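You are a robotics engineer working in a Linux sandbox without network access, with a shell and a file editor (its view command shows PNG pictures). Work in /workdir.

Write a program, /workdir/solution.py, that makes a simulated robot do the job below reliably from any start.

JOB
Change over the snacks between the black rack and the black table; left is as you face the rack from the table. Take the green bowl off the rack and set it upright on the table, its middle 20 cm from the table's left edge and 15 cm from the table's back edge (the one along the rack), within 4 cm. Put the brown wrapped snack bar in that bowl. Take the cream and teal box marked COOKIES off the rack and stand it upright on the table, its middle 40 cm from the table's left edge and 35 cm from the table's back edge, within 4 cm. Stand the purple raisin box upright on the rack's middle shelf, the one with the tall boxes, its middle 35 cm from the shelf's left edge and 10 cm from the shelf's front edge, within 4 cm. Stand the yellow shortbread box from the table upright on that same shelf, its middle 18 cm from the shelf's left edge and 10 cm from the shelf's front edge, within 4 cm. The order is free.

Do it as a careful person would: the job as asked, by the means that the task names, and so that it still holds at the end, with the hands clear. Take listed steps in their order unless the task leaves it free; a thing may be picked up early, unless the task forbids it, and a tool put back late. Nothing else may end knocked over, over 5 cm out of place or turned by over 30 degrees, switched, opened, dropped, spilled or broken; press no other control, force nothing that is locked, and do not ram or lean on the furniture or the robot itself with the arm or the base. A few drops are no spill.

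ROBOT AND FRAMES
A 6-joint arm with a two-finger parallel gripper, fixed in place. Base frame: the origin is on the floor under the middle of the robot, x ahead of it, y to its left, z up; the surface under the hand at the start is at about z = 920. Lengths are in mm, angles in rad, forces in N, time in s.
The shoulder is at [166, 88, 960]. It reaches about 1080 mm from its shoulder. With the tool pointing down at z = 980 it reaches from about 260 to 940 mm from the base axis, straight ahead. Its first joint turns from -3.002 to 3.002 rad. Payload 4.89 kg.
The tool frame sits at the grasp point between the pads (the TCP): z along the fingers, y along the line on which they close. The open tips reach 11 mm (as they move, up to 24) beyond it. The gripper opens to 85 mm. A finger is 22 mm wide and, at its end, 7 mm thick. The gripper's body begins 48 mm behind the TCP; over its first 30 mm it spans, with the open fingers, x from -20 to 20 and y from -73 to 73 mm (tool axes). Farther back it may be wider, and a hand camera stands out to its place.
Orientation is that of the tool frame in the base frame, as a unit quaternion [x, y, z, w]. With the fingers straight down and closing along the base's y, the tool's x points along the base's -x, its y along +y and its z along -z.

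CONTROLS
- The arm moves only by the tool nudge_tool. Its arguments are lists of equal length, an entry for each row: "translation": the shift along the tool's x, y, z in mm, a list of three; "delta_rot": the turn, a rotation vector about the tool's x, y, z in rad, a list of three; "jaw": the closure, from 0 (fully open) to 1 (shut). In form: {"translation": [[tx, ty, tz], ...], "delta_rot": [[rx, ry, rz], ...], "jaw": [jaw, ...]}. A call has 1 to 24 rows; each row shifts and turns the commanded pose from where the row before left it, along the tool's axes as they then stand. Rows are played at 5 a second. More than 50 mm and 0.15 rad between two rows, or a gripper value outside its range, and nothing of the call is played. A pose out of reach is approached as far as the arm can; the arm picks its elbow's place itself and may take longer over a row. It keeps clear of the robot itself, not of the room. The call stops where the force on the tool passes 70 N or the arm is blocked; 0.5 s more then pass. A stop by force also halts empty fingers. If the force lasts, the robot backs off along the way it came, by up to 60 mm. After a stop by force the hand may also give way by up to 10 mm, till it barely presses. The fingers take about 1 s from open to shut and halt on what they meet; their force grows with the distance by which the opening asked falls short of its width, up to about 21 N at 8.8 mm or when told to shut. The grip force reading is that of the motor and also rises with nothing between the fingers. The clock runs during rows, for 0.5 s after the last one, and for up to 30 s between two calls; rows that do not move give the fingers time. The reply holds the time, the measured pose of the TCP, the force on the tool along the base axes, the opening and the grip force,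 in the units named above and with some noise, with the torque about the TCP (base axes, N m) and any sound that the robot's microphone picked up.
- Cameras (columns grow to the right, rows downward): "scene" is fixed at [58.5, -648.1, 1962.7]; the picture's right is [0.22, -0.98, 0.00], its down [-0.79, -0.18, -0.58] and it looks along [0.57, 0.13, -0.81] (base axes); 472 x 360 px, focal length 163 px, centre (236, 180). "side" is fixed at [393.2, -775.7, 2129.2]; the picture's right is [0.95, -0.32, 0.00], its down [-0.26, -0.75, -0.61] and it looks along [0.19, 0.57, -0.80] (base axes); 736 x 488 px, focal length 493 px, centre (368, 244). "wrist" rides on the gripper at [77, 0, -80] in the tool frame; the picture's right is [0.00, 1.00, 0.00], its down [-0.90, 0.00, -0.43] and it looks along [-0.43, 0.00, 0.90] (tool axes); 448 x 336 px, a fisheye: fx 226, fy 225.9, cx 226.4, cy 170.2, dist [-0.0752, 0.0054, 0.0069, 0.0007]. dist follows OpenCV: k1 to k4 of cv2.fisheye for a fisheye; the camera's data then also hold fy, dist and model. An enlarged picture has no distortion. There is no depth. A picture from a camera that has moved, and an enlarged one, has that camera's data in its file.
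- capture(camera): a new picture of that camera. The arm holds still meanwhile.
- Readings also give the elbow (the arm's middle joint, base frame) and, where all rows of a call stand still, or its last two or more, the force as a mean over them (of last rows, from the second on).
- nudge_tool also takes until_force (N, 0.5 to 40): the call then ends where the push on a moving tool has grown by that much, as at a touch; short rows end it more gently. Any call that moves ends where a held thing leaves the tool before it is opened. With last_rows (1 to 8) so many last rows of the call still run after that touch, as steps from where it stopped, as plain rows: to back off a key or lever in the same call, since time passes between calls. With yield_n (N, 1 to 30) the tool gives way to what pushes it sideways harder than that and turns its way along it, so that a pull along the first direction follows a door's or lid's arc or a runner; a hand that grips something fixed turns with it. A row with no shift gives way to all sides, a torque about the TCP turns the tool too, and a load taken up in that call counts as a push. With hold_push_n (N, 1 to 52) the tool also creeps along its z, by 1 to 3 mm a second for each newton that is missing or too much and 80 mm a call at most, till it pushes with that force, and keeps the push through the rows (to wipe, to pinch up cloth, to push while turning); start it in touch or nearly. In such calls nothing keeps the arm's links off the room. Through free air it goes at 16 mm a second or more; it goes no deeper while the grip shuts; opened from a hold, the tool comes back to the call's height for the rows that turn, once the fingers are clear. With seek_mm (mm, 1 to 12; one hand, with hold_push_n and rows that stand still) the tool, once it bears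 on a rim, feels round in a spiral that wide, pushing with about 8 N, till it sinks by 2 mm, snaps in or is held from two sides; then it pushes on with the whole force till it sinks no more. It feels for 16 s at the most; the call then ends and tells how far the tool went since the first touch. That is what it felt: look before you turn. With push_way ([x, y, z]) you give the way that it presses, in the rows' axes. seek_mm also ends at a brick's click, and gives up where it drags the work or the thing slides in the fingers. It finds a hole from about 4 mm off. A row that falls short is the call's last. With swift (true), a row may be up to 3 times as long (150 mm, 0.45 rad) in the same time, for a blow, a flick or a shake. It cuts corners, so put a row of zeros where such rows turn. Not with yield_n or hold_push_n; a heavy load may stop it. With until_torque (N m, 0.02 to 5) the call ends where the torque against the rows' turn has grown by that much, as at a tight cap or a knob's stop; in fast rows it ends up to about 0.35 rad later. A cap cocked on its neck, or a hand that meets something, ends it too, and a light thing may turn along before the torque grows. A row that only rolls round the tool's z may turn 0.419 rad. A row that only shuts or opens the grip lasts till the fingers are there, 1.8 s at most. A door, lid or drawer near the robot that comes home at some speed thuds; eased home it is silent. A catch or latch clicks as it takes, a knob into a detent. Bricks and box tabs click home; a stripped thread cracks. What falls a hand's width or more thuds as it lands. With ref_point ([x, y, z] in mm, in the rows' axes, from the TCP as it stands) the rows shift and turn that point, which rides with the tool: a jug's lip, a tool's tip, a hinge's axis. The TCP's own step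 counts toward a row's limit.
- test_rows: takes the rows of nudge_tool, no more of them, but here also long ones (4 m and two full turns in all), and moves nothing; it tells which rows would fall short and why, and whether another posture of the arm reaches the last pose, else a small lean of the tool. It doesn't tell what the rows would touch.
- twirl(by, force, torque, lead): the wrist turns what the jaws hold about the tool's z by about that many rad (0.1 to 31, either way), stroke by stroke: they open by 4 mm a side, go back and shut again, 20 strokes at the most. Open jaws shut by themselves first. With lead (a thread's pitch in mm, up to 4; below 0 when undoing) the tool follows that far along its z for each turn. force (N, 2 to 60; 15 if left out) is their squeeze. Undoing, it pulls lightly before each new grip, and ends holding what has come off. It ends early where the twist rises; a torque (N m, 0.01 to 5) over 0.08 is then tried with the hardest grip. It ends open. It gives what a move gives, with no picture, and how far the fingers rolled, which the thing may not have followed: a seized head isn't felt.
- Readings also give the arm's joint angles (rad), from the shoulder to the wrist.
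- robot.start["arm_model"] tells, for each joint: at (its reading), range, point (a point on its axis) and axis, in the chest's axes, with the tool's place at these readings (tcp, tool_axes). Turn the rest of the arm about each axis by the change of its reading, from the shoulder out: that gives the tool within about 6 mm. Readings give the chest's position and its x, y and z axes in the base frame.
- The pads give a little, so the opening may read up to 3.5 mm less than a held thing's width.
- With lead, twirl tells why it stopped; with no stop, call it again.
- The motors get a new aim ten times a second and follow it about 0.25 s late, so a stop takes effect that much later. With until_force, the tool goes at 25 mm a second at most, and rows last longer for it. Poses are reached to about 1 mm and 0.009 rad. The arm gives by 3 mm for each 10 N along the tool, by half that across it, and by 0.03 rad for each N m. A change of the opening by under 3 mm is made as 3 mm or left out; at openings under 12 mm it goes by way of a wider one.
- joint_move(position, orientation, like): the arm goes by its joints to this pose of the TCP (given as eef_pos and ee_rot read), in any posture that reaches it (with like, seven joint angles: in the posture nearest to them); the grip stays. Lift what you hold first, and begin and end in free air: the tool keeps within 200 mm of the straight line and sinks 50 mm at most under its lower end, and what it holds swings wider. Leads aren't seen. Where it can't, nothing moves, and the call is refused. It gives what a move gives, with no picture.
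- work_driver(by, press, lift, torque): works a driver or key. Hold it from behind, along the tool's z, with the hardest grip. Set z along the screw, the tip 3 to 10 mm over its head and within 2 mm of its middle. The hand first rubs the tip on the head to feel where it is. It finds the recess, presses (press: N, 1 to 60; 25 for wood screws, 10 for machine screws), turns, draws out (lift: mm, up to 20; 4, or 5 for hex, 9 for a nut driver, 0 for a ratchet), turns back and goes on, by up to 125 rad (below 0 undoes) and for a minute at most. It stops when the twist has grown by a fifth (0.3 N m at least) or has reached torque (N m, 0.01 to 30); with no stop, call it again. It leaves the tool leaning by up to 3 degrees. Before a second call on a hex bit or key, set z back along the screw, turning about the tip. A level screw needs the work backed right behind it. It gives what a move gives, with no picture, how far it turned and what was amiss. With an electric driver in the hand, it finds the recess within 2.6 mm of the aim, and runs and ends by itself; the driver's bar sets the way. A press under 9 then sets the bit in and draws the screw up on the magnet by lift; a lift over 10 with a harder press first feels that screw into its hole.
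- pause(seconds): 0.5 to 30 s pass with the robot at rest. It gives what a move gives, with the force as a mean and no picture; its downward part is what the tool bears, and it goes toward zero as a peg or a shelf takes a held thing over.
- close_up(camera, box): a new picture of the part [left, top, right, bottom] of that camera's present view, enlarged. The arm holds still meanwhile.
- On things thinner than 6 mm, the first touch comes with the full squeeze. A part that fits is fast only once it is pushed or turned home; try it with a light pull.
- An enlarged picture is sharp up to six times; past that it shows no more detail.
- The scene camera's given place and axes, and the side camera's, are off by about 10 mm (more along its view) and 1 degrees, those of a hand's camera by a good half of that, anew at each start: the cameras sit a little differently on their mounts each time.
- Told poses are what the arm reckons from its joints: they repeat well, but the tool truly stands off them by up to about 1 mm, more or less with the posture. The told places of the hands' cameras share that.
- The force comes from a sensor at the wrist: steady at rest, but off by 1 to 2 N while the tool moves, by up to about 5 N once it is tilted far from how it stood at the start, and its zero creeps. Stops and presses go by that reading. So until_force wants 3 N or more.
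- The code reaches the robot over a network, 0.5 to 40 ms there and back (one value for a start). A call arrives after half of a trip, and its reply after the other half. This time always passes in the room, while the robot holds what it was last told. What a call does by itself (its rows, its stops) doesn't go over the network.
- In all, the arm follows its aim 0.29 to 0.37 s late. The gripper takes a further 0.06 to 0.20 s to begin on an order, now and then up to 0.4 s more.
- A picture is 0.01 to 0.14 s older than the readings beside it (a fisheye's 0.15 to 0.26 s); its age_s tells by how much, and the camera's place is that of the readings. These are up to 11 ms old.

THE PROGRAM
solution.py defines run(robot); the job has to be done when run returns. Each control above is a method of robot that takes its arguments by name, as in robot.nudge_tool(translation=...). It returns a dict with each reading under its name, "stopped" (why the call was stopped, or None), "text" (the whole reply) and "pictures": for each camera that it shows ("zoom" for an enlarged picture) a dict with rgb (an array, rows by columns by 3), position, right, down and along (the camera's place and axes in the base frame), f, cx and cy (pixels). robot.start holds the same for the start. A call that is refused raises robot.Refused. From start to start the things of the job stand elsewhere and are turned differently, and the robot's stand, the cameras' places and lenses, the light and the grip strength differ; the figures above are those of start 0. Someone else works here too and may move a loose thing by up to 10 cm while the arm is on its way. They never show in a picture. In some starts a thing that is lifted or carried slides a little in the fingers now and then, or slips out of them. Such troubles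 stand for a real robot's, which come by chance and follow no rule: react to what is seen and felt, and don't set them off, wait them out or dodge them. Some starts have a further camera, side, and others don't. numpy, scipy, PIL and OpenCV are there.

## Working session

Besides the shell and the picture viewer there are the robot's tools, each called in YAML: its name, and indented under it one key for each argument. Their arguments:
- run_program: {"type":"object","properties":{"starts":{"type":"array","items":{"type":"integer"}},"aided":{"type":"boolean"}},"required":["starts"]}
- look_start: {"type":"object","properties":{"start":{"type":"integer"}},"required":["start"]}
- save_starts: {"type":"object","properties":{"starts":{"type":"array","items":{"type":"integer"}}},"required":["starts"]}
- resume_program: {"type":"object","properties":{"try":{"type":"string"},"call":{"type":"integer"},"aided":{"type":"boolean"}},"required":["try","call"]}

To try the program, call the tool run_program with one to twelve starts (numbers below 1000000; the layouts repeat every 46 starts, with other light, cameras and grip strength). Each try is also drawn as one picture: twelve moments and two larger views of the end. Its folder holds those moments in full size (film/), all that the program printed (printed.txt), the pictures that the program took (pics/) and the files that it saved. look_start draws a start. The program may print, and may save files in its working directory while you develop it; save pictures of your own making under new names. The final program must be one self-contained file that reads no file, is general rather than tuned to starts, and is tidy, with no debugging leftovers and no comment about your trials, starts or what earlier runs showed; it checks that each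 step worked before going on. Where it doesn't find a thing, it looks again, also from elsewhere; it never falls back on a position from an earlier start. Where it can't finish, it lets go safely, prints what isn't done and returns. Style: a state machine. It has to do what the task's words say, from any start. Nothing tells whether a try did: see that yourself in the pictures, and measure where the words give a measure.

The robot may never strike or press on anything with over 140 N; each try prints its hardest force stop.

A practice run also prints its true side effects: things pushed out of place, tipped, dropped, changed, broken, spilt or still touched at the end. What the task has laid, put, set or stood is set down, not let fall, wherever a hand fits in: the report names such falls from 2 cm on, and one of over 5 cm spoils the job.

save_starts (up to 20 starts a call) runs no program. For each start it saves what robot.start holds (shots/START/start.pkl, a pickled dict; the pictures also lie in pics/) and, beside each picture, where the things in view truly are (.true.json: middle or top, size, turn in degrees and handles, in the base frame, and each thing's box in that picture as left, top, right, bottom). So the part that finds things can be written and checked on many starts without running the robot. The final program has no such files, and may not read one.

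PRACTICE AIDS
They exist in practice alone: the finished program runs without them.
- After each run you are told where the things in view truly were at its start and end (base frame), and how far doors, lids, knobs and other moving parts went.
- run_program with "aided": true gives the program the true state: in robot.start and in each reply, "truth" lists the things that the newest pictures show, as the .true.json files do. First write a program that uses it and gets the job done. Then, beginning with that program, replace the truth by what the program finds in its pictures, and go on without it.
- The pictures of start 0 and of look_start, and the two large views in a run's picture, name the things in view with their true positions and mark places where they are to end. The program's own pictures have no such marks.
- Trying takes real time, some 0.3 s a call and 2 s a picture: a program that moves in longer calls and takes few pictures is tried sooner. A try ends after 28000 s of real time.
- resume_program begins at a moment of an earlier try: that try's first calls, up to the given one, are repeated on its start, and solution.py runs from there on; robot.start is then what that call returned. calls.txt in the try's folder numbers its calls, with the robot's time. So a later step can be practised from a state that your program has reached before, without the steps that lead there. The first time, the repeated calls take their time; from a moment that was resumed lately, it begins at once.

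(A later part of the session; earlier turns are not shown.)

run_program:
  starts: [283,296,309]
  aided: true

```text
start 283: the program ran to its end; ended at 751 s after 319 calls; force stops 0; side effects: none; picture: runs/068_start283/film.png
truly, at the start (base frame, mm): bowl middle [565.0, 519.0, 1290.0], turned 83.0 degrees; black table top [1017.0, -15.0, 920.0], turned 0.0 degrees; cookie box middle [760.0, 550.0, 1327.0], turned 72.0 degrees; raisin box middle [509.0, -22.0, 987.0], turned -115.0 degrees; rack's box shelf top [633.0, 749.0, 1265.0], turned 0.0 degrees; shortbread box middle [837.0, 94.0, 957.0], turned -54.0 degrees; snack bar middle [635.0, 361.0, 931.0], turned -6.0 degrees; mug middle [648.0, 469.0, 1614.0], turned -53.0 degrees
truly, at the end (base frame, mm): bowl middle [476.0, 251.0, 945.0], turned -169.0 degrees; black table top [1017.0, -15.0, 920.0], turned 0.0 degrees; cookie box middle [674.0, 52.0, 982.0], turned 99.0 degrees; raisin box middle [543.0, 538.0, 1332.0], turned -80.0 degrees; rack's box shelf top [633.0, 749.0, 1265.0], turned 0.0 degrees; shortbread box middle [374.0, 538.0, 1302.0], turned 100.0 degrees; snack bar middle [470.0, 246.0, 959.0], turned 30.0 degrees; mug middle [648.0, 469.0, 1614.0], turned -53.0 degrees; bowl middle [809.0, 480.0, 1602.0], turned 0.0 degrees
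truly, parts that move: pastry box flap turns from 0 (shut) to 170 (open) degrees: -0 at the start, -0 to -0 on the way, -0 at the end; left table drawer slides from 0 (shut) to 330 (open) mm: 0 at the start, 0 to 0 on the way, 0 at the end
  follow 13 green bowl [-85.   9.   0.] err [ -1.8 -87.6   0. ]
The green bowl is not where it was.
  MISPLACED cookie box True
  follow 23 cookie box [-59. -21.   0.] err [ 39.2 -45.7   0.6]
The cookie box is not where it was.
  MISPLACED shortbread box True
  follow 36 shortbread box [-77.  29.   0.] err [68.8 44.1  0.4]
The shortbread box is not where it was.
  MISPLACED raisin box True
  PLAY approach stopped in row 7: the force on the tool changed by as much a [ 178.  -429.6 1067.4] aim [ 177.9 -429.8 1045.5] [ 1.6 -2.7  0.1]
The raisin box is not where it was.
All done.
t 751 real 602 pics 73 room [ 4.3  1.5 -0. ]

start 296: the program ran to its end; ended at 870 s after 373 calls; force stops 0; side effects: none; picture: runs/068_start296/film.png
truly, at the start (base frame, mm): bowl middle [725.0, -91.0, 1290.0], turned -126.0 degrees; black table top [674.0, -764.0, 920.0], turned -45.0 degrees; cookie box middle [860.0, -215.0, 1327.0], turned 19.0 degrees; raisin box middle [313.0, -377.0, 987.0], turned 142.0 degrees; rack's box shelf top [941.0, 47.0, 1265.0], turned -45.0 degrees; shortbread box middle [615.0, -570.0, 957.0], turned -145.0 degrees; snack bar middle [700.0, -382.0, 931.0], turned 162.0 degrees; mug middle [754.0, -161.0, 1614.0], turned -98.0 degrees
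truly, at the end (base frame, mm): bowl middle [480.0, -196.0, 945.0], turned -24.0 degrees; black table top [674.0, -764.0, 920.0], turned -45.0 degrees; cookie box middle [477.0, -483.0, 982.0], turned 26.0 degrees; raisin box middle [733.0, -44.0, 1332.0], turned -155.0 degrees; rack's box shelf top [941.0, 47.0, 1265.0], turned -45.0 degrees; shortbread box middle [612.0, 77.0, 1302.0], turned -135.0 degrees; snack bar middle [469.0, -191.0, 958.0], turned 150.0 degrees; mug middle [754.0, -161.0, 1614.0], turned -98.0 degrees; bowl middle [876.0, -268.0, 1602.0], turned -45.0 degrees
  MISPLACED cookie box True
  PLAY approach stopped in row 8: the force on the tool changed by as much a [ 492.4   32.3 1401.5] aim [ 492.9   32.1 1376.5] [ 1.9  2.1 -3.1]
The cookie box is not where it was.
   inhand 25 carry cooki dc 20 [-6.  0.  3.] tilt 8 err [-0.  0. -0.] true tilt 8
The cookie box has shifted in the fingers.
  MISPLACED shortbread box True
  PLAY approach stopped in row 8: the force on the tool changed by as much a [ 594.1 -377.3 1009.2] aim [ 594.7 -377.1  992.5] [ 1.2  2.5 -2.9]
The shortbread box is not where it was.
   inhand 38 carry short dc 56 [-47.  -1.  28.] tilt 2 err [-2. -0.  1.] true tilt 0
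The shortbread box has shifted in the fingers.
   inhand 39 carry short dc 36 [-13.  -1.  -3.] tilt 14 err [-1. -1.  2.] true tilt 15
The shortbread box has shifted in the fingers.
   inhand 40 carry short dc 49 [-18.   0. -10.] tilt 19 err [-3. -1.  2.] true tilt 21
The shortbread box has shifted in the fingers.
   inhand 41 carry short dc 49 [-12.   0. -14.] tilt 21 err [-3. -0.  3.] true tilt 21
The shortbread box has shifted in the fingers.
   inhand 42 carry short dc 46 [ -4.  -0. -18.] tilt 18 err [-2. -1.  3.] true tilt 18
The shortbread box has shifted in the fingers.
carry: there is no way to carry the shortbread box
carry: there is no way to carry the shortbread box
   inhand 46 carry short dc 64 [-6. -0. 38.] tilt 71 err [-10.  -2.  21.] true tilt 70
The shortbread box has shifted in the fingers.
   inhand 47 carry short dc 42 [22.  0. -1.] tilt 77 err [ 2. -1.  6.] true tilt 72
The shortbread box has shifted in the fingers.
roll_upright: the shortbread box has left the fingers
  way_up 52 shortbread box 2 1.0 tilt 0
  MISPLACED raisin box True
  PLAY approach stopped in row 10: the force on the tool changed by as much  [ 176.5 -353.6 1068.3] aim [ 176.6 -353.5 1052.5] [ 1.4 -1.8 -0.8]
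The raisin box is not where it was.
All done.
t 870 real 726 pics 88 room [-0.   3.8  0.1]

start 309: the program ran to its end; ended at 691 s after 294 calls; force stops 0; side effects: none; picture: runs/068_start309/film.png
truly, at the start (base frame, mm): bowl middle [796.0, -57.0, 1290.0], turned -144.0 degrees; black table top [745.0, -764.0, 920.0], turned -45.0 degrees; cookie box middle [953.0, -206.0, 1327.0], turned -166.0 degrees; raisin box middle [439.0, -382.0, 987.0], turned -51.0 degrees; rack's box shelf top [1012.0, 47.0, 1265.0], turned -45.0 degrees; shortbread box middle [721.0, -509.0, 957.0], turned 45.0 degrees; snack bar middle [665.0, -358.0, 931.0], turned 172.0 degrees
truly, at the end (base frame, mm): bowl middle [555.0, -193.0, 945.0], turned -24.0 degrees; black table top [745.0, -764.0, 920.0], turned -45.0 degrees; cookie box middle [553.0, -477.0, 982.0], turned -145.0 degrees; raisin box middle [806.0, -41.0, 1332.0], turned 15.0 degrees; rack's box shelf top [1012.0, 47.0, 1265.0], turned -45.0 degrees; shortbread box middle [685.0, 80.0, 1302.0], turned 85.0 degrees; snack bar middle [546.0, -186.0, 959.0], turned 150.0 degrees; mug middle [825.0, -161.0, 1614.0], turned -98.0 degrees; bowl middle [947.0, -268.0, 1602.0], turned -45.0 degrees; kettle corn box middle [1081.0, -326.0, 1345.0], turned 41.0 degrees; mug middle [1060.0, -396.0, 1613.0], turned -97.0 degrees
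truly, parts that move: pastry box flap turns from 0 (shut) to 170 (open) degrees: -0 at the start, -0 to -0 on the way, -0 at the end
  MISPLACED cookie box True
  PLAY approach stopped in row 7: the force on the tool changed by as much a [ 497.5   49.8 1402.3] aim [ 498.2   50.3 1377.2] [3.6 0.8 1.8]
The cookie box is not where it was.
  MISPLACED shortbread box True
  PLAY approach stopped in row 7: the force on the tool changed by as much a [ 578.  -302.9 1008.5] aim [ 578.7 -302.4  989. ] [ 0.9 -1.1  3.4]
The shortbread box is not where it was.
  MISPLACED raisin box True
  PLAY approach stopped in row 8: the force on the tool changed by as much a [ 233.1 -321.9 1068.1] aim [ 233.  -322.  1045.5] [ 5.8  3.4 -1.1]
The raisin box is not where it was.
All done.
t 691 real 544 pics 66 room [ 1.4 -0.7  0.1]
```

```bash
cd /workdir && ls && wc -l src/*.py && cat src/00_head.py src/10_arm.py src/15_room.py
```

```text
__pycache__
b1.py
b2.py
b3.py
b4.py
b5.py
c1.py
cal0.py
camlib.py
cmp.py
cols.npy
d1.py
dev_tail.py
dev_truth_eyes.py
dx0_0.npy
dx0_1.npy
e1.py
e10.py
e11.py
e12.py
e13.py
e2.py
e3.py
e7.py
e8.py
e9.py
ed.py
ex_base.py
exp_base.py
f1.py
f2.py
f3.py
f4.py
f5.py
g1.py
g10.py
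g2.py
g3.py
g4.py
g5.py
g6.py
g7.py
g8.py
g9.py
hv.py
ih.pkl
ih.py
ih10.py
ih2.py
ih3.py
ih4.py
ih5.py
ih6.py
ih7.py
ih8.py
ih9.py
ihc0.pkl
ihc1.pkl
k1.py
kin0.py
lay.py
m1.py
m2.py
m3.py
mk.sh
mk_aided.sh
mont.py
mounts.pkl
o1.py
o1.txt
o2.txt
offl.py
p1.py
p1a.txt
p1a_old.txt
p1b.sh
p1b.txt
p1b_old.txt
p2.py
p3.py
p4.py
p5.py
p6.py
p6.sh
p6a.txt
p6b.txt
p7.py
p7a.txt
p8.py
p9.py
p9a.txt
p9b.txt
peek.py
peek2.py
pics
pr.pkl
pr.py
pr2.py
pr3.pkl
pr3.py
pr4.py
probe_tail.py
q1.py
q2.py
q3.py
r1.py
r2.py
r3.py
r4.py
r5.py
r6.py
room0.py
runs
s1.py
sc.py
shots
showlog.py
sl.py
solution.py
src
src_ctx10
src_ctx3
src_ctx4
src_ctx5
src_ctx6
src_ctx7
src_ctx8
start0
starts_q.pkl
t1.py
t2.pkl
t2.py
t2s.py
t3.py
t4.py
t5.py
t6.py
t7.py
t8.py
t9.pkl
t9.py
tab.py
tab2.py
v
v1.py
vf.pkl
vf.py
vf2.pkl
vf2.py
vf3.py
vf4.py
vf5.pkl
vf5.py
vh.py
vs.py
vs0.pkl
vs1.pkl
x1.py
x2.py
x3.py
x4.py
    26 src/00_head.py
   283 src/10_arm.py
   198 src/15_room.py
   240 src/20_motion.py
   440 src/30_plan.py
   153 src/40_eyes.py
    83 src/42_fit.py
   107 src/44_find.py
   137 src/46_sight.py
   423 src/50_job.py
  2090 total
"""Changes over the snacks between the rack and the table.

The hand camera finds the furniture and the things, a model of the arm plans every grip and path,
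and a state machine (class Job) carries the steps out and checks each of them.

Lengths are in mm and angles in rad. Once the furniture is found, everything is reckoned in the room
frame: its origin is on the floor under the table's back left corner, x runs to the right along the
back edge, y towards the rack and z up.
"""
from collections import Counter
from copy import copy
from functools import cached_property
from itertools import combinations
from types import SimpleNamespace

import cv2
import numpy as np
from scipy.ndimage import maximum_filter1d, uniform_filter1d
from scipy.optimize import least_squares
from scipy.sparse.csgraph import dijkstra
from scipy.spatial import ConvexHull
from scipy.spatial.distance import cdist
from scipy.spatial.transform import Rotation

FAR_ENOUGH = 60.0
JOINT_LEVERS = np.array([700.0, 650, 500, 300, 260, 110])


# ----------------------------------------------------------------------------
# Small geometry
# ----------------------------------------------------------------------------
UP = np.array([0.0, 0.0, 1.0])
rad = np.radians


def vec(*values):
    return np.array(values, float)


def unit(v):
    return v / (np.linalg.norm(v, axis=-1, keepdims=True) + 1e-12)


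def wrap(angle, period=2 * np.pi):
    return (angle + period / 2) % period - period / 2


def heading(angle):
    angle = np.asarray(angle, float)
    return np.stack([np.cos(angle), np.sin(angle), 0 * angle], -1)


def rotation(rotvec):
    return Rotation.from_rotvec(rotvec).as_matrix()


def rotvec(matrix):
    return Rotation.from_matrix(matrix).as_rotvec()


def about_z(angle):
    return rotation(np.multiply.outer(angle, UP))


def grid(*axes):
    """Every combination of the given values, one array for each axis."""
    return [a.ravel() for a in np.meshgrid(*[np.asarray(a, float) for a in axes], indexing="ij")]


def aim(azimuth, dip, roll):
    """Tool axes for fingers that point along an azimuth, dipped under the horizon.

    The camera hangs under the hand at roll 0 and rides on top of it at roll pi.
    """
    azimuth, dip, roll = np.broadcast_arrays(azimuth, dip, roll)
    ahead = heading(azimuth)
    z = ahead * np.cos(dip)[..., None] - UP * np.sin(dip)[..., None]
    under = -ahead * np.sin(dip)[..., None] - UP * np.cos(dip)[..., None]
    x = under * np.cos(roll)[..., None] + np.cross(z, under) * np.sin(roll)[..., None]
    return np.stack([x, np.cross(z, x), z], -1)


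class Pose:
    """A place p and axes R; both may be stacks of them."""

    def __init__(self, p, R=np.eye(3)):
        self.p, self.R = np.asarray(p, float), np.asarray(R, float)

    def __mul__(self, other):
        return Pose(self.p + (self.R @ other.p[..., None])[..., 0], self.R @ other.R)

    def __getitem__(self, index):
        return Pose(self.p[index], self.R[index])

    def inverse(self):
        back = np.swapaxes(self.R, -1, -2)
        return Pose(-(back @ self.p[..., None])[..., 0], back)

    def apply(self, points):
        return points @ np.swapaxes(self.R, -1, -2) + self.p[..., None, :]

    def shifted(self, offset):
        return Pose(self.p + offset, self.R)

    def backed(self, distance):
        return Pose(self.p - self.R[..., 2] * np.asarray(distance, float)[..., None], self.R)

    def towards(self, other, share):
        share = np.asarray(share, float)[..., None]
        turn = rotation(share * rotvec(other.R @ self.R.T))
        return Pose(self.p + share * (other.p - self.p), turn @ self.R)

    @property
    def yaw(self):
        return np.arctan2(self.R[..., 1, 0], self.R[..., 0, 0])

    @property
    def tilt(self):
        return np.arccos(np.clip(self.R[..., 2, 2], -1, 1))


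class Block:
    """A box that the robot keeps out of."""

    def __init__(self, pose, size):
        self.pose, self.half = pose, np.asarray(size, float) / 2

    @staticmethod
    def spanning(*ranges):
        ranges = np.array(ranges, float)
        return Block(Pose(ranges.mean(1)), ranges[:, 1] - ranges[:, 0])

    def beyond(self, local):
        return np.abs(local) - self.half

    def distance(self, points):
        out = self.beyond((points - self.pose.p) @ self.pose.R)
        deepest = np.maximum(np.maximum(out[..., 0], out[..., 1]), out[..., 2])
        np.maximum(out, 0, out=out)
        return np.sqrt(np.einsum("...i,...i", out, out)) + np.minimum(deepest, 0)

    def crosses(self, eye, points):
        """True for the points that the block hides from an eye."""
        start, way = (eye - self.pose.p) @ self.pose.R, (points - eye) @ self.pose.R + 1e-9
        one, other = (-self.half - start) / way, (self.half - start) / way
        enter, leave = np.minimum(one, other).max(-1), np.maximum(one, other).min(-1)
        return (enter < leave) & (enter > 0) & (enter < 1 - 4 / np.linalg.norm(way, axis=-1))


class Drum(Block):
    """An upright cylinder that the robot keeps out of."""

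    def beyond(self, local):
        out = np.abs(local) - self.half
        out[..., 0], out[..., 1] = np.hypot(local[..., 0], local[..., 1]) - self.half[0], -1e3
        return out


# ----------------------------------------------------------------------------
# The arm: kinematics, and its shape as balls (x, y, z, radius)
# ----------------------------------------------------------------------------
UPPER_ARM, FOREARM, SIDE_STEP, WRIST_LINK, HAND_LENGTH = 425.0, 392.0, 134.0, 100.0, 242.0
FULL_OPENING, PRESS_OPENING = 85.0, 30.0
FOLDED = vec(0, -0.7, 1.65, 1.05, np.pi / 2, 0)
CAMERA_ON_HAND = Pose([77, 0, -80], np.array([[0, 1, 0], [-0.902, 0, -0.431], [-0.431, 0, 0.902]]).T)


def tip_reach(opening):
    """How far the finger tips stand beyond the TCP."""
    return np.interp(opening, [0, 20, 40, 60, 85], [24.5, 24.5, 23, 19.5, 11])


def hand_balls(opening):
    """The gripper with its camera in the tool frame."""
    tip, half = tip_reach(opening), opening / 2
    elbow = np.interp(opening, [0, 40, 85], [55, 59, 65])
    balls = [(0, 0, -112, 40), (0, 0, -132, 40), (0, 0, -158, 42), (0, 0, -185, 41), (0, 0, -212, 41),
             (-43, 0, -94, 20), (-43, 0, -112, 20), (82, 0, -100, 22), (55, 0, -112, 12), (0, 0, -86, 30)]
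    for side in (-1, 1):
        balls += [(x, side * y, -58, 10) for x in (-10, 10) for y in (6, 18)]
        balls += [(x, side * (half + 4), tip - 4, 4) for x in (-7, 7)]
        balls += [(x, side * (half + 7), tip - z, 7) for x in (-4, 4) for z in (14, 26)]
        balls += [(0, side * (half + 12), tip - 44, 14), (0, side * (half + 19), tip - 54, 14),
                  (0, side * (half + 19 + elbow) / 2, (tip - 54 - 88) / 2, 14), (0, side * elbow, -88, 14),
                  (0, side * 34, -76, 19)]
    return np.array(balls, float)


class Arm:
    def __init__(self, start):
        model = start["arm_model"]
        self.low, self.high = np.delete(np.array(model["range"], float), 2, axis=0).T
        self.pivot_on_base = vec(*start["chest position"]) + model["point"][0]
        self.stuck_at = []
        self.stand_in(Pose(np.zeros(3)))

    def stand_in(self, base):
        """From now on work in the frame in which the robot's base has this pose."""
        self.base = base
        self.pivot = base.apply(self.pivot_on_base[None])[0]
        self.own_blocks = [Block(base * Pose([-62, -178, 1120]), [62, 62, 660]),
                           Block(base * Pose([-55, -172, 1530]), [160, 160, 170]),
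                           Block(base * Pose([20, -50, 500]), [300, 360, 620])]

    def links(self, q):
        q = np.atleast_2d(q)
        out, left = heading(q[:, 0] + self.base.yaw), heading(q[:, 0] + self.base.yaw + np.pi / 2)

        def leaning(angle):
            return out * np.sin(angle)[:, None] + UP * np.cos(angle)[:, None]

        elbow = self.pivot + UPPER_ARM * leaning(q[:, 1])
        wrist = elbow + FOREARM * leaning(q[:, 1] + q[:, 2])
        pitch = q[:, 1] + q[:, 2] - q[:, 3]
        link = leaning(pitch + np.pi / 2)
        z = -leaning(pitch) * np.sin(q[:, 4:5]) + left * np.cos(q[:, 4:5])
        x = -link * np.cos(q[:, 5:]) - np.cross(z, link) * np.sin(q[:, 5:])
        tcp = wrist + SIDE_STEP * left + WRIST_LINK * link + HAND_LENGTH * z
        return left, elbow, wrist, link, Pose(tcp, np.stack([x, np.cross(z, x), z], -1))

    def forward(self, q):
        tool = self.links(q)[-1]
        return tool if np.ndim(q) == 2 else tool[0]

    def inverse(self, tool):
        """Joint angles for a stack of tool poses; rows of NaN where there are none."""
        p, R = np.reshape(tool.p, (-1, 3)), np.reshape(tool.R, (-1, 3, 3))
        x, z = R[..., 0], R[..., 2]
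        centre = p - HAND_LENGTH * z - self.pivot
        with np.errstate(invalid="ignore", divide="ignore"):
            turn = np.arctan2(centre[:, 1], centre[:, 0]) - np.arcsin(SIDE_STEP / np.hypot(*centre.T[:2]))
            out, left = heading(turn), heading(turn + np.pi / 2)
            q5 = np.arccos(np.clip((z * left).sum(1), -1, 1))
            pitch = np.arctan2(-(z * out).sum(1), -z[:, 2])
            link = out * np.cos(pitch)[:, None] - UP * np.sin(pitch)[:, None]
            wrist = centre - WRIST_LINK * link
            far, high = (wrist * out).sum(1), wrist[:, 2]
            q3 = np.arccos((far ** 2 + high ** 2 - UPPER_ARM ** 2 - FOREARM ** 2) / (2 * UPPER_ARM * FOREARM))
            q2 = np.arctan2(far, high) - np.arctan2(FOREARM * np.sin(q3), UPPER_ARM + FOREARM * np.cos(q3))
            middle = (self.low[3] + self.high[3]) / 2
            q4 = wrap(q2 + q3 - pitch - middle) + middle
            q6 = np.arctan2(-(x * np.cross(z, link)).sum(1), -(x * link).sum(1))
            q = np.stack([wrap(turn - self.base.yaw), q2, q3, q4, q5, q6], 1)
            q[~self.within_range(q)] = np.nan
        return q

    def within_range(self, q):
        """True where the joints are off their stops and the arm is neither singular nor folded on to itself."""
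        inside = ((q > self.low + 0.04) & (q < self.high - 0.04)).all(1)
        wrist_out = (UPPER_ARM * np.sin(q[:, 1]) + FOREARM * np.sin(q[:, 1] + q[:, 2])
                     + WRIST_LINK * np.cos(q[:, 1] + q[:, 2] - q[:, 3]))
        return inside & (q[:, 2] > 0.14) & (q[:, 2] < 2.72) & (np.abs(np.sin(q[:, 4])) > 0.25) & (wrist_out > 90)

    def clearance(self, q, opening, blocks, load=None, load_blocks=None):
        """The least gap between the robot (with the points of a load) and the blocks or itself."""
        q = np.atleast_2d(q)
        gaps = np.full(len(q), -np.inf)
        valid = np.flatnonzero(np.isfinite(q).all(1))
        for first in range(0, len(valid), 400):
            part = valid[first:first + 400]
            gaps[part] = self._clearance(q[part], opening, blocks, load, load_blocks)
        for posture in self.stuck_at:
            gaps = np.fmin(gaps, 0.1 * np.abs((q - posture) * JOINT_LEVERS).sum(1) - 10)
        return gaps

    def _clearance(self, q, opening, blocks, load, load_blocks):
        left, elbow, wrist, link, tool = self.links(q)
        shoulder = np.broadcast_to(self.pivot, elbow.shape)
        centre = tool.p - HAND_LENGTH * tool.R[..., 2]
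        rods = [(shoulder + 138 * left, elbow + 138 * left, 48, 9), (elbow + 14 * left, elbow + 210 * left, 66, 5),
                (elbow + 7 * left, wrist + 7 * left, 43, 11), (wrist - 22 * left, wrist + 100 * left, 43, 5),
                (centre - 123 * link, centre - 30 * link, 43, 4), (centre - 26 * tool.R[..., 2], centre, 43, 2)]
        centres = [a[:, None] + np.linspace(0, 1, n)[:, None] * (b - a)[:, None] for a, b, _, n in rods]
        radii = [np.full(n, float(radius)) for _, _, radius, n in rods]
        hand = hand_balls(opening)
        outer, outer_radii = tool.apply(hand[:, :3]), hand[:, 3]
        points, sizes = np.concatenate(centres + [outer], 1), np.concatenate(radii + [outer_radii])
        gap = least_gap(points, sizes, blocks + self.own_blocks)
        if TABLE in blocks:
            # The shoulder's cap keeps to its circle, so a smaller gap will do for it.
            gap = np.minimum(gap, 2.5 * (TABLE.distance(shoulder + 180 * left) - 60))
        if load is not None:
            carried = tool.apply(load)
            gap = np.minimum(gap, least_gap(carried, 0, (blocks if load_blocks is None else load_blocks)))
            outer, outer_radii = np.concatenate([outer, carried], 1), np.concatenate([outer_radii, 0 * load[:, 0]])
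        own = [(shoulder - 160 * UP, shoulder, 70), (shoulder, shoulder + 150 * left, 65)] + [r[:3] for r in rods[:3]]
        for a, b, radius in own:
            gap = np.minimum(gap, (distance_to_rod(outer, a, b) - outer_radii).min(1) - radius)
        for a, b, radius in own[:3]:
            gap = np.minimum(gap, distance_to_rod(np.concatenate(centres[3:], 1), a, b).min(1) - 43 - radius + 10)
        return gap


def least_gap(points, radii, blocks):
    """For each row of balls, the least gap to any block; gaps are told up to FAR_ENOUGH."""
    gap = np.full(len(points), FAR_ENOUGH)
    reach = np.max(radii) + FAR_ENOUGH
    low, high = points.min((0, 1)) - reach, points.max((0, 1)) + reach
    for block in blocks:
        extent = np.abs(block.pose.R) @ block.half
        if (block.pose.p + extent > low).all() and (block.pose.p - extent < high).all():
            gap = np.minimum(gap, (block.distance(points) - radii).min(1))
    return gap


def distance_to_rod(points, a, b):
    along, offset = (b - a)[:, None], points - a[:, None]
    share = np.clip((offset * along).sum(-1) / (along * along).sum(-1), 0, 1)
    return np.linalg.norm(offset - share[..., None] * along, axis=-1)


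# ----------------------------------------------------------------------------
# The furniture, in the room frame, and the things of the job
# ----------------------------------------------------------------------------
TABLE_Z, TABLE_LENGTH, TABLE_DEPTH = 920.0, 1475.0, 829.0
SHELF_Z, SHELF_LEFT, SHELF_FRONT = 1265.0, -81.0, 39.0
POSTS, POST_Y = (-72.0, 778.0), 45.0
MAY_BE_MOVED = 100.0

TABLE = Block.spanning((0, TABLE_LENGTH), (-TABLE_DEPTH, 0), (0, TABLE_Z))
SHELF = Block.spanning((-90, 795), (34, 650), (1224, SHELF_Z))
RACK = [Block.spanning((-90, 795), (34, 650), (0, 957)), Block.spanning((-90, 795), (34, 650), (1538, 2300)),
        Block.spanning((300, 795), (10, 100), (1578, 1700))]
RACK += [Drum(Pose([x, POST_Y, 1150]), [42, 42, 2300]) for x in POSTS]
# Where the stock on the shelf and the gear on the table are kept.
STOCK = [Block.spanning((632, 700), (45, 245), (SHELF_Z, 1430)), Block.spanning((-20, 400), (465, 650), (SHELF_Z, 1490)),
         Block.spanning((400, 795), (350, 650), (SHELF_Z, 1490)), Block.spanning((0, 120), (-670, -390), (900, 955)),
         Block.spanning((790, TABLE_LENGTH), (-TABLE_DEPTH, -400), (TABLE_Z, 1000))]
FURNITURE = [TABLE, SHELF] + RACK + STOCK
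# Where the middle of a thing may lie for it to jut out safely over a free edge of its top.
LEDGES = {TABLE_Z: [(x, 18 - TABLE_DEPTH) for x in range(70, 420, 30)] + [(18, y) for y in range(-340, -100, 25)],
          SHELF_Z: [(x, SHELF_FRONT + 18) for x in range(100, 560, 40)]}
# Where a thing that has not been seen yet may stand.
UNSEEN_ON_TABLE = Block.spanning((40, 760), (-560, 0), (TABLE_Z, TABLE_Z + 140))
UNSEEN_ON_SHELF = Block.spanning((60, 640), (30, 470), (SHELF_Z, SHELF_Z + 140))

# The two broad faces of the cookie, the shortbread and the raisin box, upright, from dark (0) to pale (9).
PRINTS = np.array([[list(map(int, face)) for face in row.split()] for row in """
    877787787879 420688888889   444432234444 354444444444   144455454441 988888888889
    887777687878 654888888889   333332222333 588888888886   011111111110 666666665555
    978888888889 338889988899   211101001112 699999999997   375666677673 788899984432
    999888889999 677789821079   312112011112 699988899997   243444444442 789989984443
    978978989879 889889975699   455565444444 598888888996   110000112343 899989994433
    765766767767 889889999999   888988887777 588888888886   887667789789 888999984432
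    866756767768 789888888889   999887789999 588777778885   987554567999 788888884432
    878878888878 788888788889   999766689999 466664545543   864445745888 688878873322
    232222222332 777777777788   988767788999 454451111111   875665454788 222255553111
    122220000233 777777777777   888778888888 454440000001   777777777667 000165563221
    """.strip().splitlines()], np.float32).swapaxes(0, 1)


def top_under(point):
    return SHELF_Z if point[2] > SHELF_Z and point[1] > SHELF_FRONT - 10 else TABLE_Z


class Thing:
    """A loose thing. Its axes: x along its length, y through its thickness, z up when it stands upright.

    Its hues are the logarithms of red over green and blue over green; pale tells how much white belongs to it.
    It is called lying if it rests so that the fingers cannot take it on a bare top.
    """
    attitudes, pad_give, lying = [np.eye(3)], 0.3, False

    def __init__(self, name, size, hues, pale, top, goal):
        self.name, self.size, self.hues, self.pale = name, vec(*size), np.array(hues), pale
        self.top, self.goal, self.width = top, goal and vec(*goal), size[1]
        self.pose, self.doubt, self.fallen = None, 0.0, False

    @property
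    def pose(self):
        return self._pose

    @pose.setter
    def pose(self, pose):
        self._pose = pose
        if pose is not None:
            self.top = top_under(pose.p)

    def block(self, pose=None):
        return Block(pose or self.pose, self.size)

    def leeway(self, distance):
        """A block that holds the thing even if it is moved by a distance."""
        axes = about_z(self.pose.yaw)
        return Block(Pose(self.pose.p, axes), np.abs(axes.T @ self.pose.R) @ self.size + vec(2, 2, 0) * distance)

    def whereabouts(self):
        """A block that holds the thing, wherever it may be."""
        if self.pose is None:
            return UNSEEN_ON_SHELF if self.on_shelf else UNSEEN_ON_TABLE
        return self.leeway(self.doubt) if self.doubt else self.block()

    def corners(self):
        return np.stack(grid(*np.outer(self.size, [-0.5, 0.5])), 1)

    def outline(self):
        """Points on the edges, in the thing's own frame."""
        points = np.stack(grid(*[np.linspace(-0.5, 0.5, int(side / 28) + 2) for side in self.size]), 1)
        return points[(np.abs(points) > 0.49).sum(1) >= 2] * self.size

    @property
    def on_shelf(self):
        return self.top == SHELF_Z

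    @property
    def support(self):
        return SHELF if self.on_shelf else TABLE

    @property
    def upright(self):
        return self.pose.tilt < 0.2

    def strayed(self, before):
        """How far the thing's outline now lies from where it lay in an earlier pose."""
        return np.abs(self.block(before).distance(self.pose.apply(self.outline()))).max()

    def resting(self, pose):
        """The pose in which the thing comes to rest when it is let go in another."""
        k = np.argmax(np.abs(pose.R[2]))
        turn = np.cross(pose.R[:, k] * np.sign(pose.R[2, k]), UP)
        return Pose([*pose.p[:2], top_under(pose.p) + self.size[k] / 2],
                    rotation(unit(turn) * np.arcsin(np.linalg.norm(turn))) @ pose.R)

    def standing_at(self, places, yaws):
        return Pose(places + UP * self.size[2] / 2, about_z(yaws))


class Box(Thing):
    attitudes = [np.eye(3), rotation([np.pi / 2, 0, 0]), rotation([0, np.pi / 2, 0])]
    grip_force, pad_give, open_to, run_up = 13.0, 2.2, FULL_OPENING, 75.0

    def __init__(self, *details, prints):
        super().__init__(*details)
        self.prints = prints

    @property
    def release_to(self):
        return self.width + 32

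    @property
    def lying(self):
        return abs(self.pose.R[2, 1]) > 0.5


class Bar(Thing):
    grip_force, open_to, run_up, release_to = 10.0, 74.0, 70.0, 50.0

    def corners(self):
        """A pillow, widest at its seams."""
        return np.concatenate([super().corners() * [0.74, 0.7, 1], super().corners()[::2] * [1, 1, 0]])


class Bowl(Thing):
    PROFILE = np.array([(31, 0), (45, 9), (57, 23), (66, 38), (71, 49)], float)
    WALL_SLOPE = rad(62)
    grip_force, run_up, release_to = None, 50.0, 34.0

    def __init__(self, *details):
        super().__init__(*details)
        self.width = 5.0

    @property
    def attitudes(self):
        return [np.eye(3)] + [rotation([np.pi, 0, 0])] * self.fallen

    @property
    def lying(self):
        return self.pose is not None and self.pose.R[2, 2] < 0

    @property
    def open_to(self):
        return 66.0 if self.lying else 38.0

    def block(self, pose=None):
        return Drum(pose or self.pose, self.size)

    def strayed(self, before):
        return np.linalg.norm(self.pose.p - before.p)

    def contains(self, pose):
        if pose is None or self.pose is None or self.lying:
            return False
        return np.hypot(*(pose.p - self.pose.p)[:2]) < 45 and abs(pose.p[2] - self.pose.p[2]) < 45

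    def rings(self, count, profile):
        ring = heading(np.linspace(0, 2 * np.pi, count, endpoint=False))
        return np.concatenate([ring * r + UP * (z - self.size[2] / 2) for r, z in profile])

    def corners(self):
        return self.rings(36, self.PROFILE)

    def outline(self):
        return self.rings(16, self.PROFILE[::2])


def on_shelf(from_left, from_front):
    return SHELF_LEFT + from_left, SHELF_FRONT + from_front, SHELF_Z


def job_things():
    """The things in the order in which they are best moved."""
    green, teal, yellow, purple, brown = (-0.38, -0.21), (-0.8, 0), (0.16, -0.7), (0.4, 0.33), (0.24, -0.27)
    return [Bowl("green bowl", (142, 142, 49), [green], 0.25, SHELF_Z, (200, -150, TABLE_Z)),
            Box("cookie box", (162, 37, 124), [teal], 1.0, SHELF_Z, (400, -350, TABLE_Z), prints=PRINTS[:2]),
            Box("shortbread box", (150, 45, 75), [yellow], 0.4, TABLE_Z, on_shelf(180, 100), prints=PRINTS[2:4]),
            Box("raisin box", (98, 36, 135), [purple], 0.4, TABLE_Z, on_shelf(350, 100), prints=PRINTS[4:]),
            Bar("snack bar", (125, 34, 21), [brown], 0.3, TABLE_Z, None)]
```

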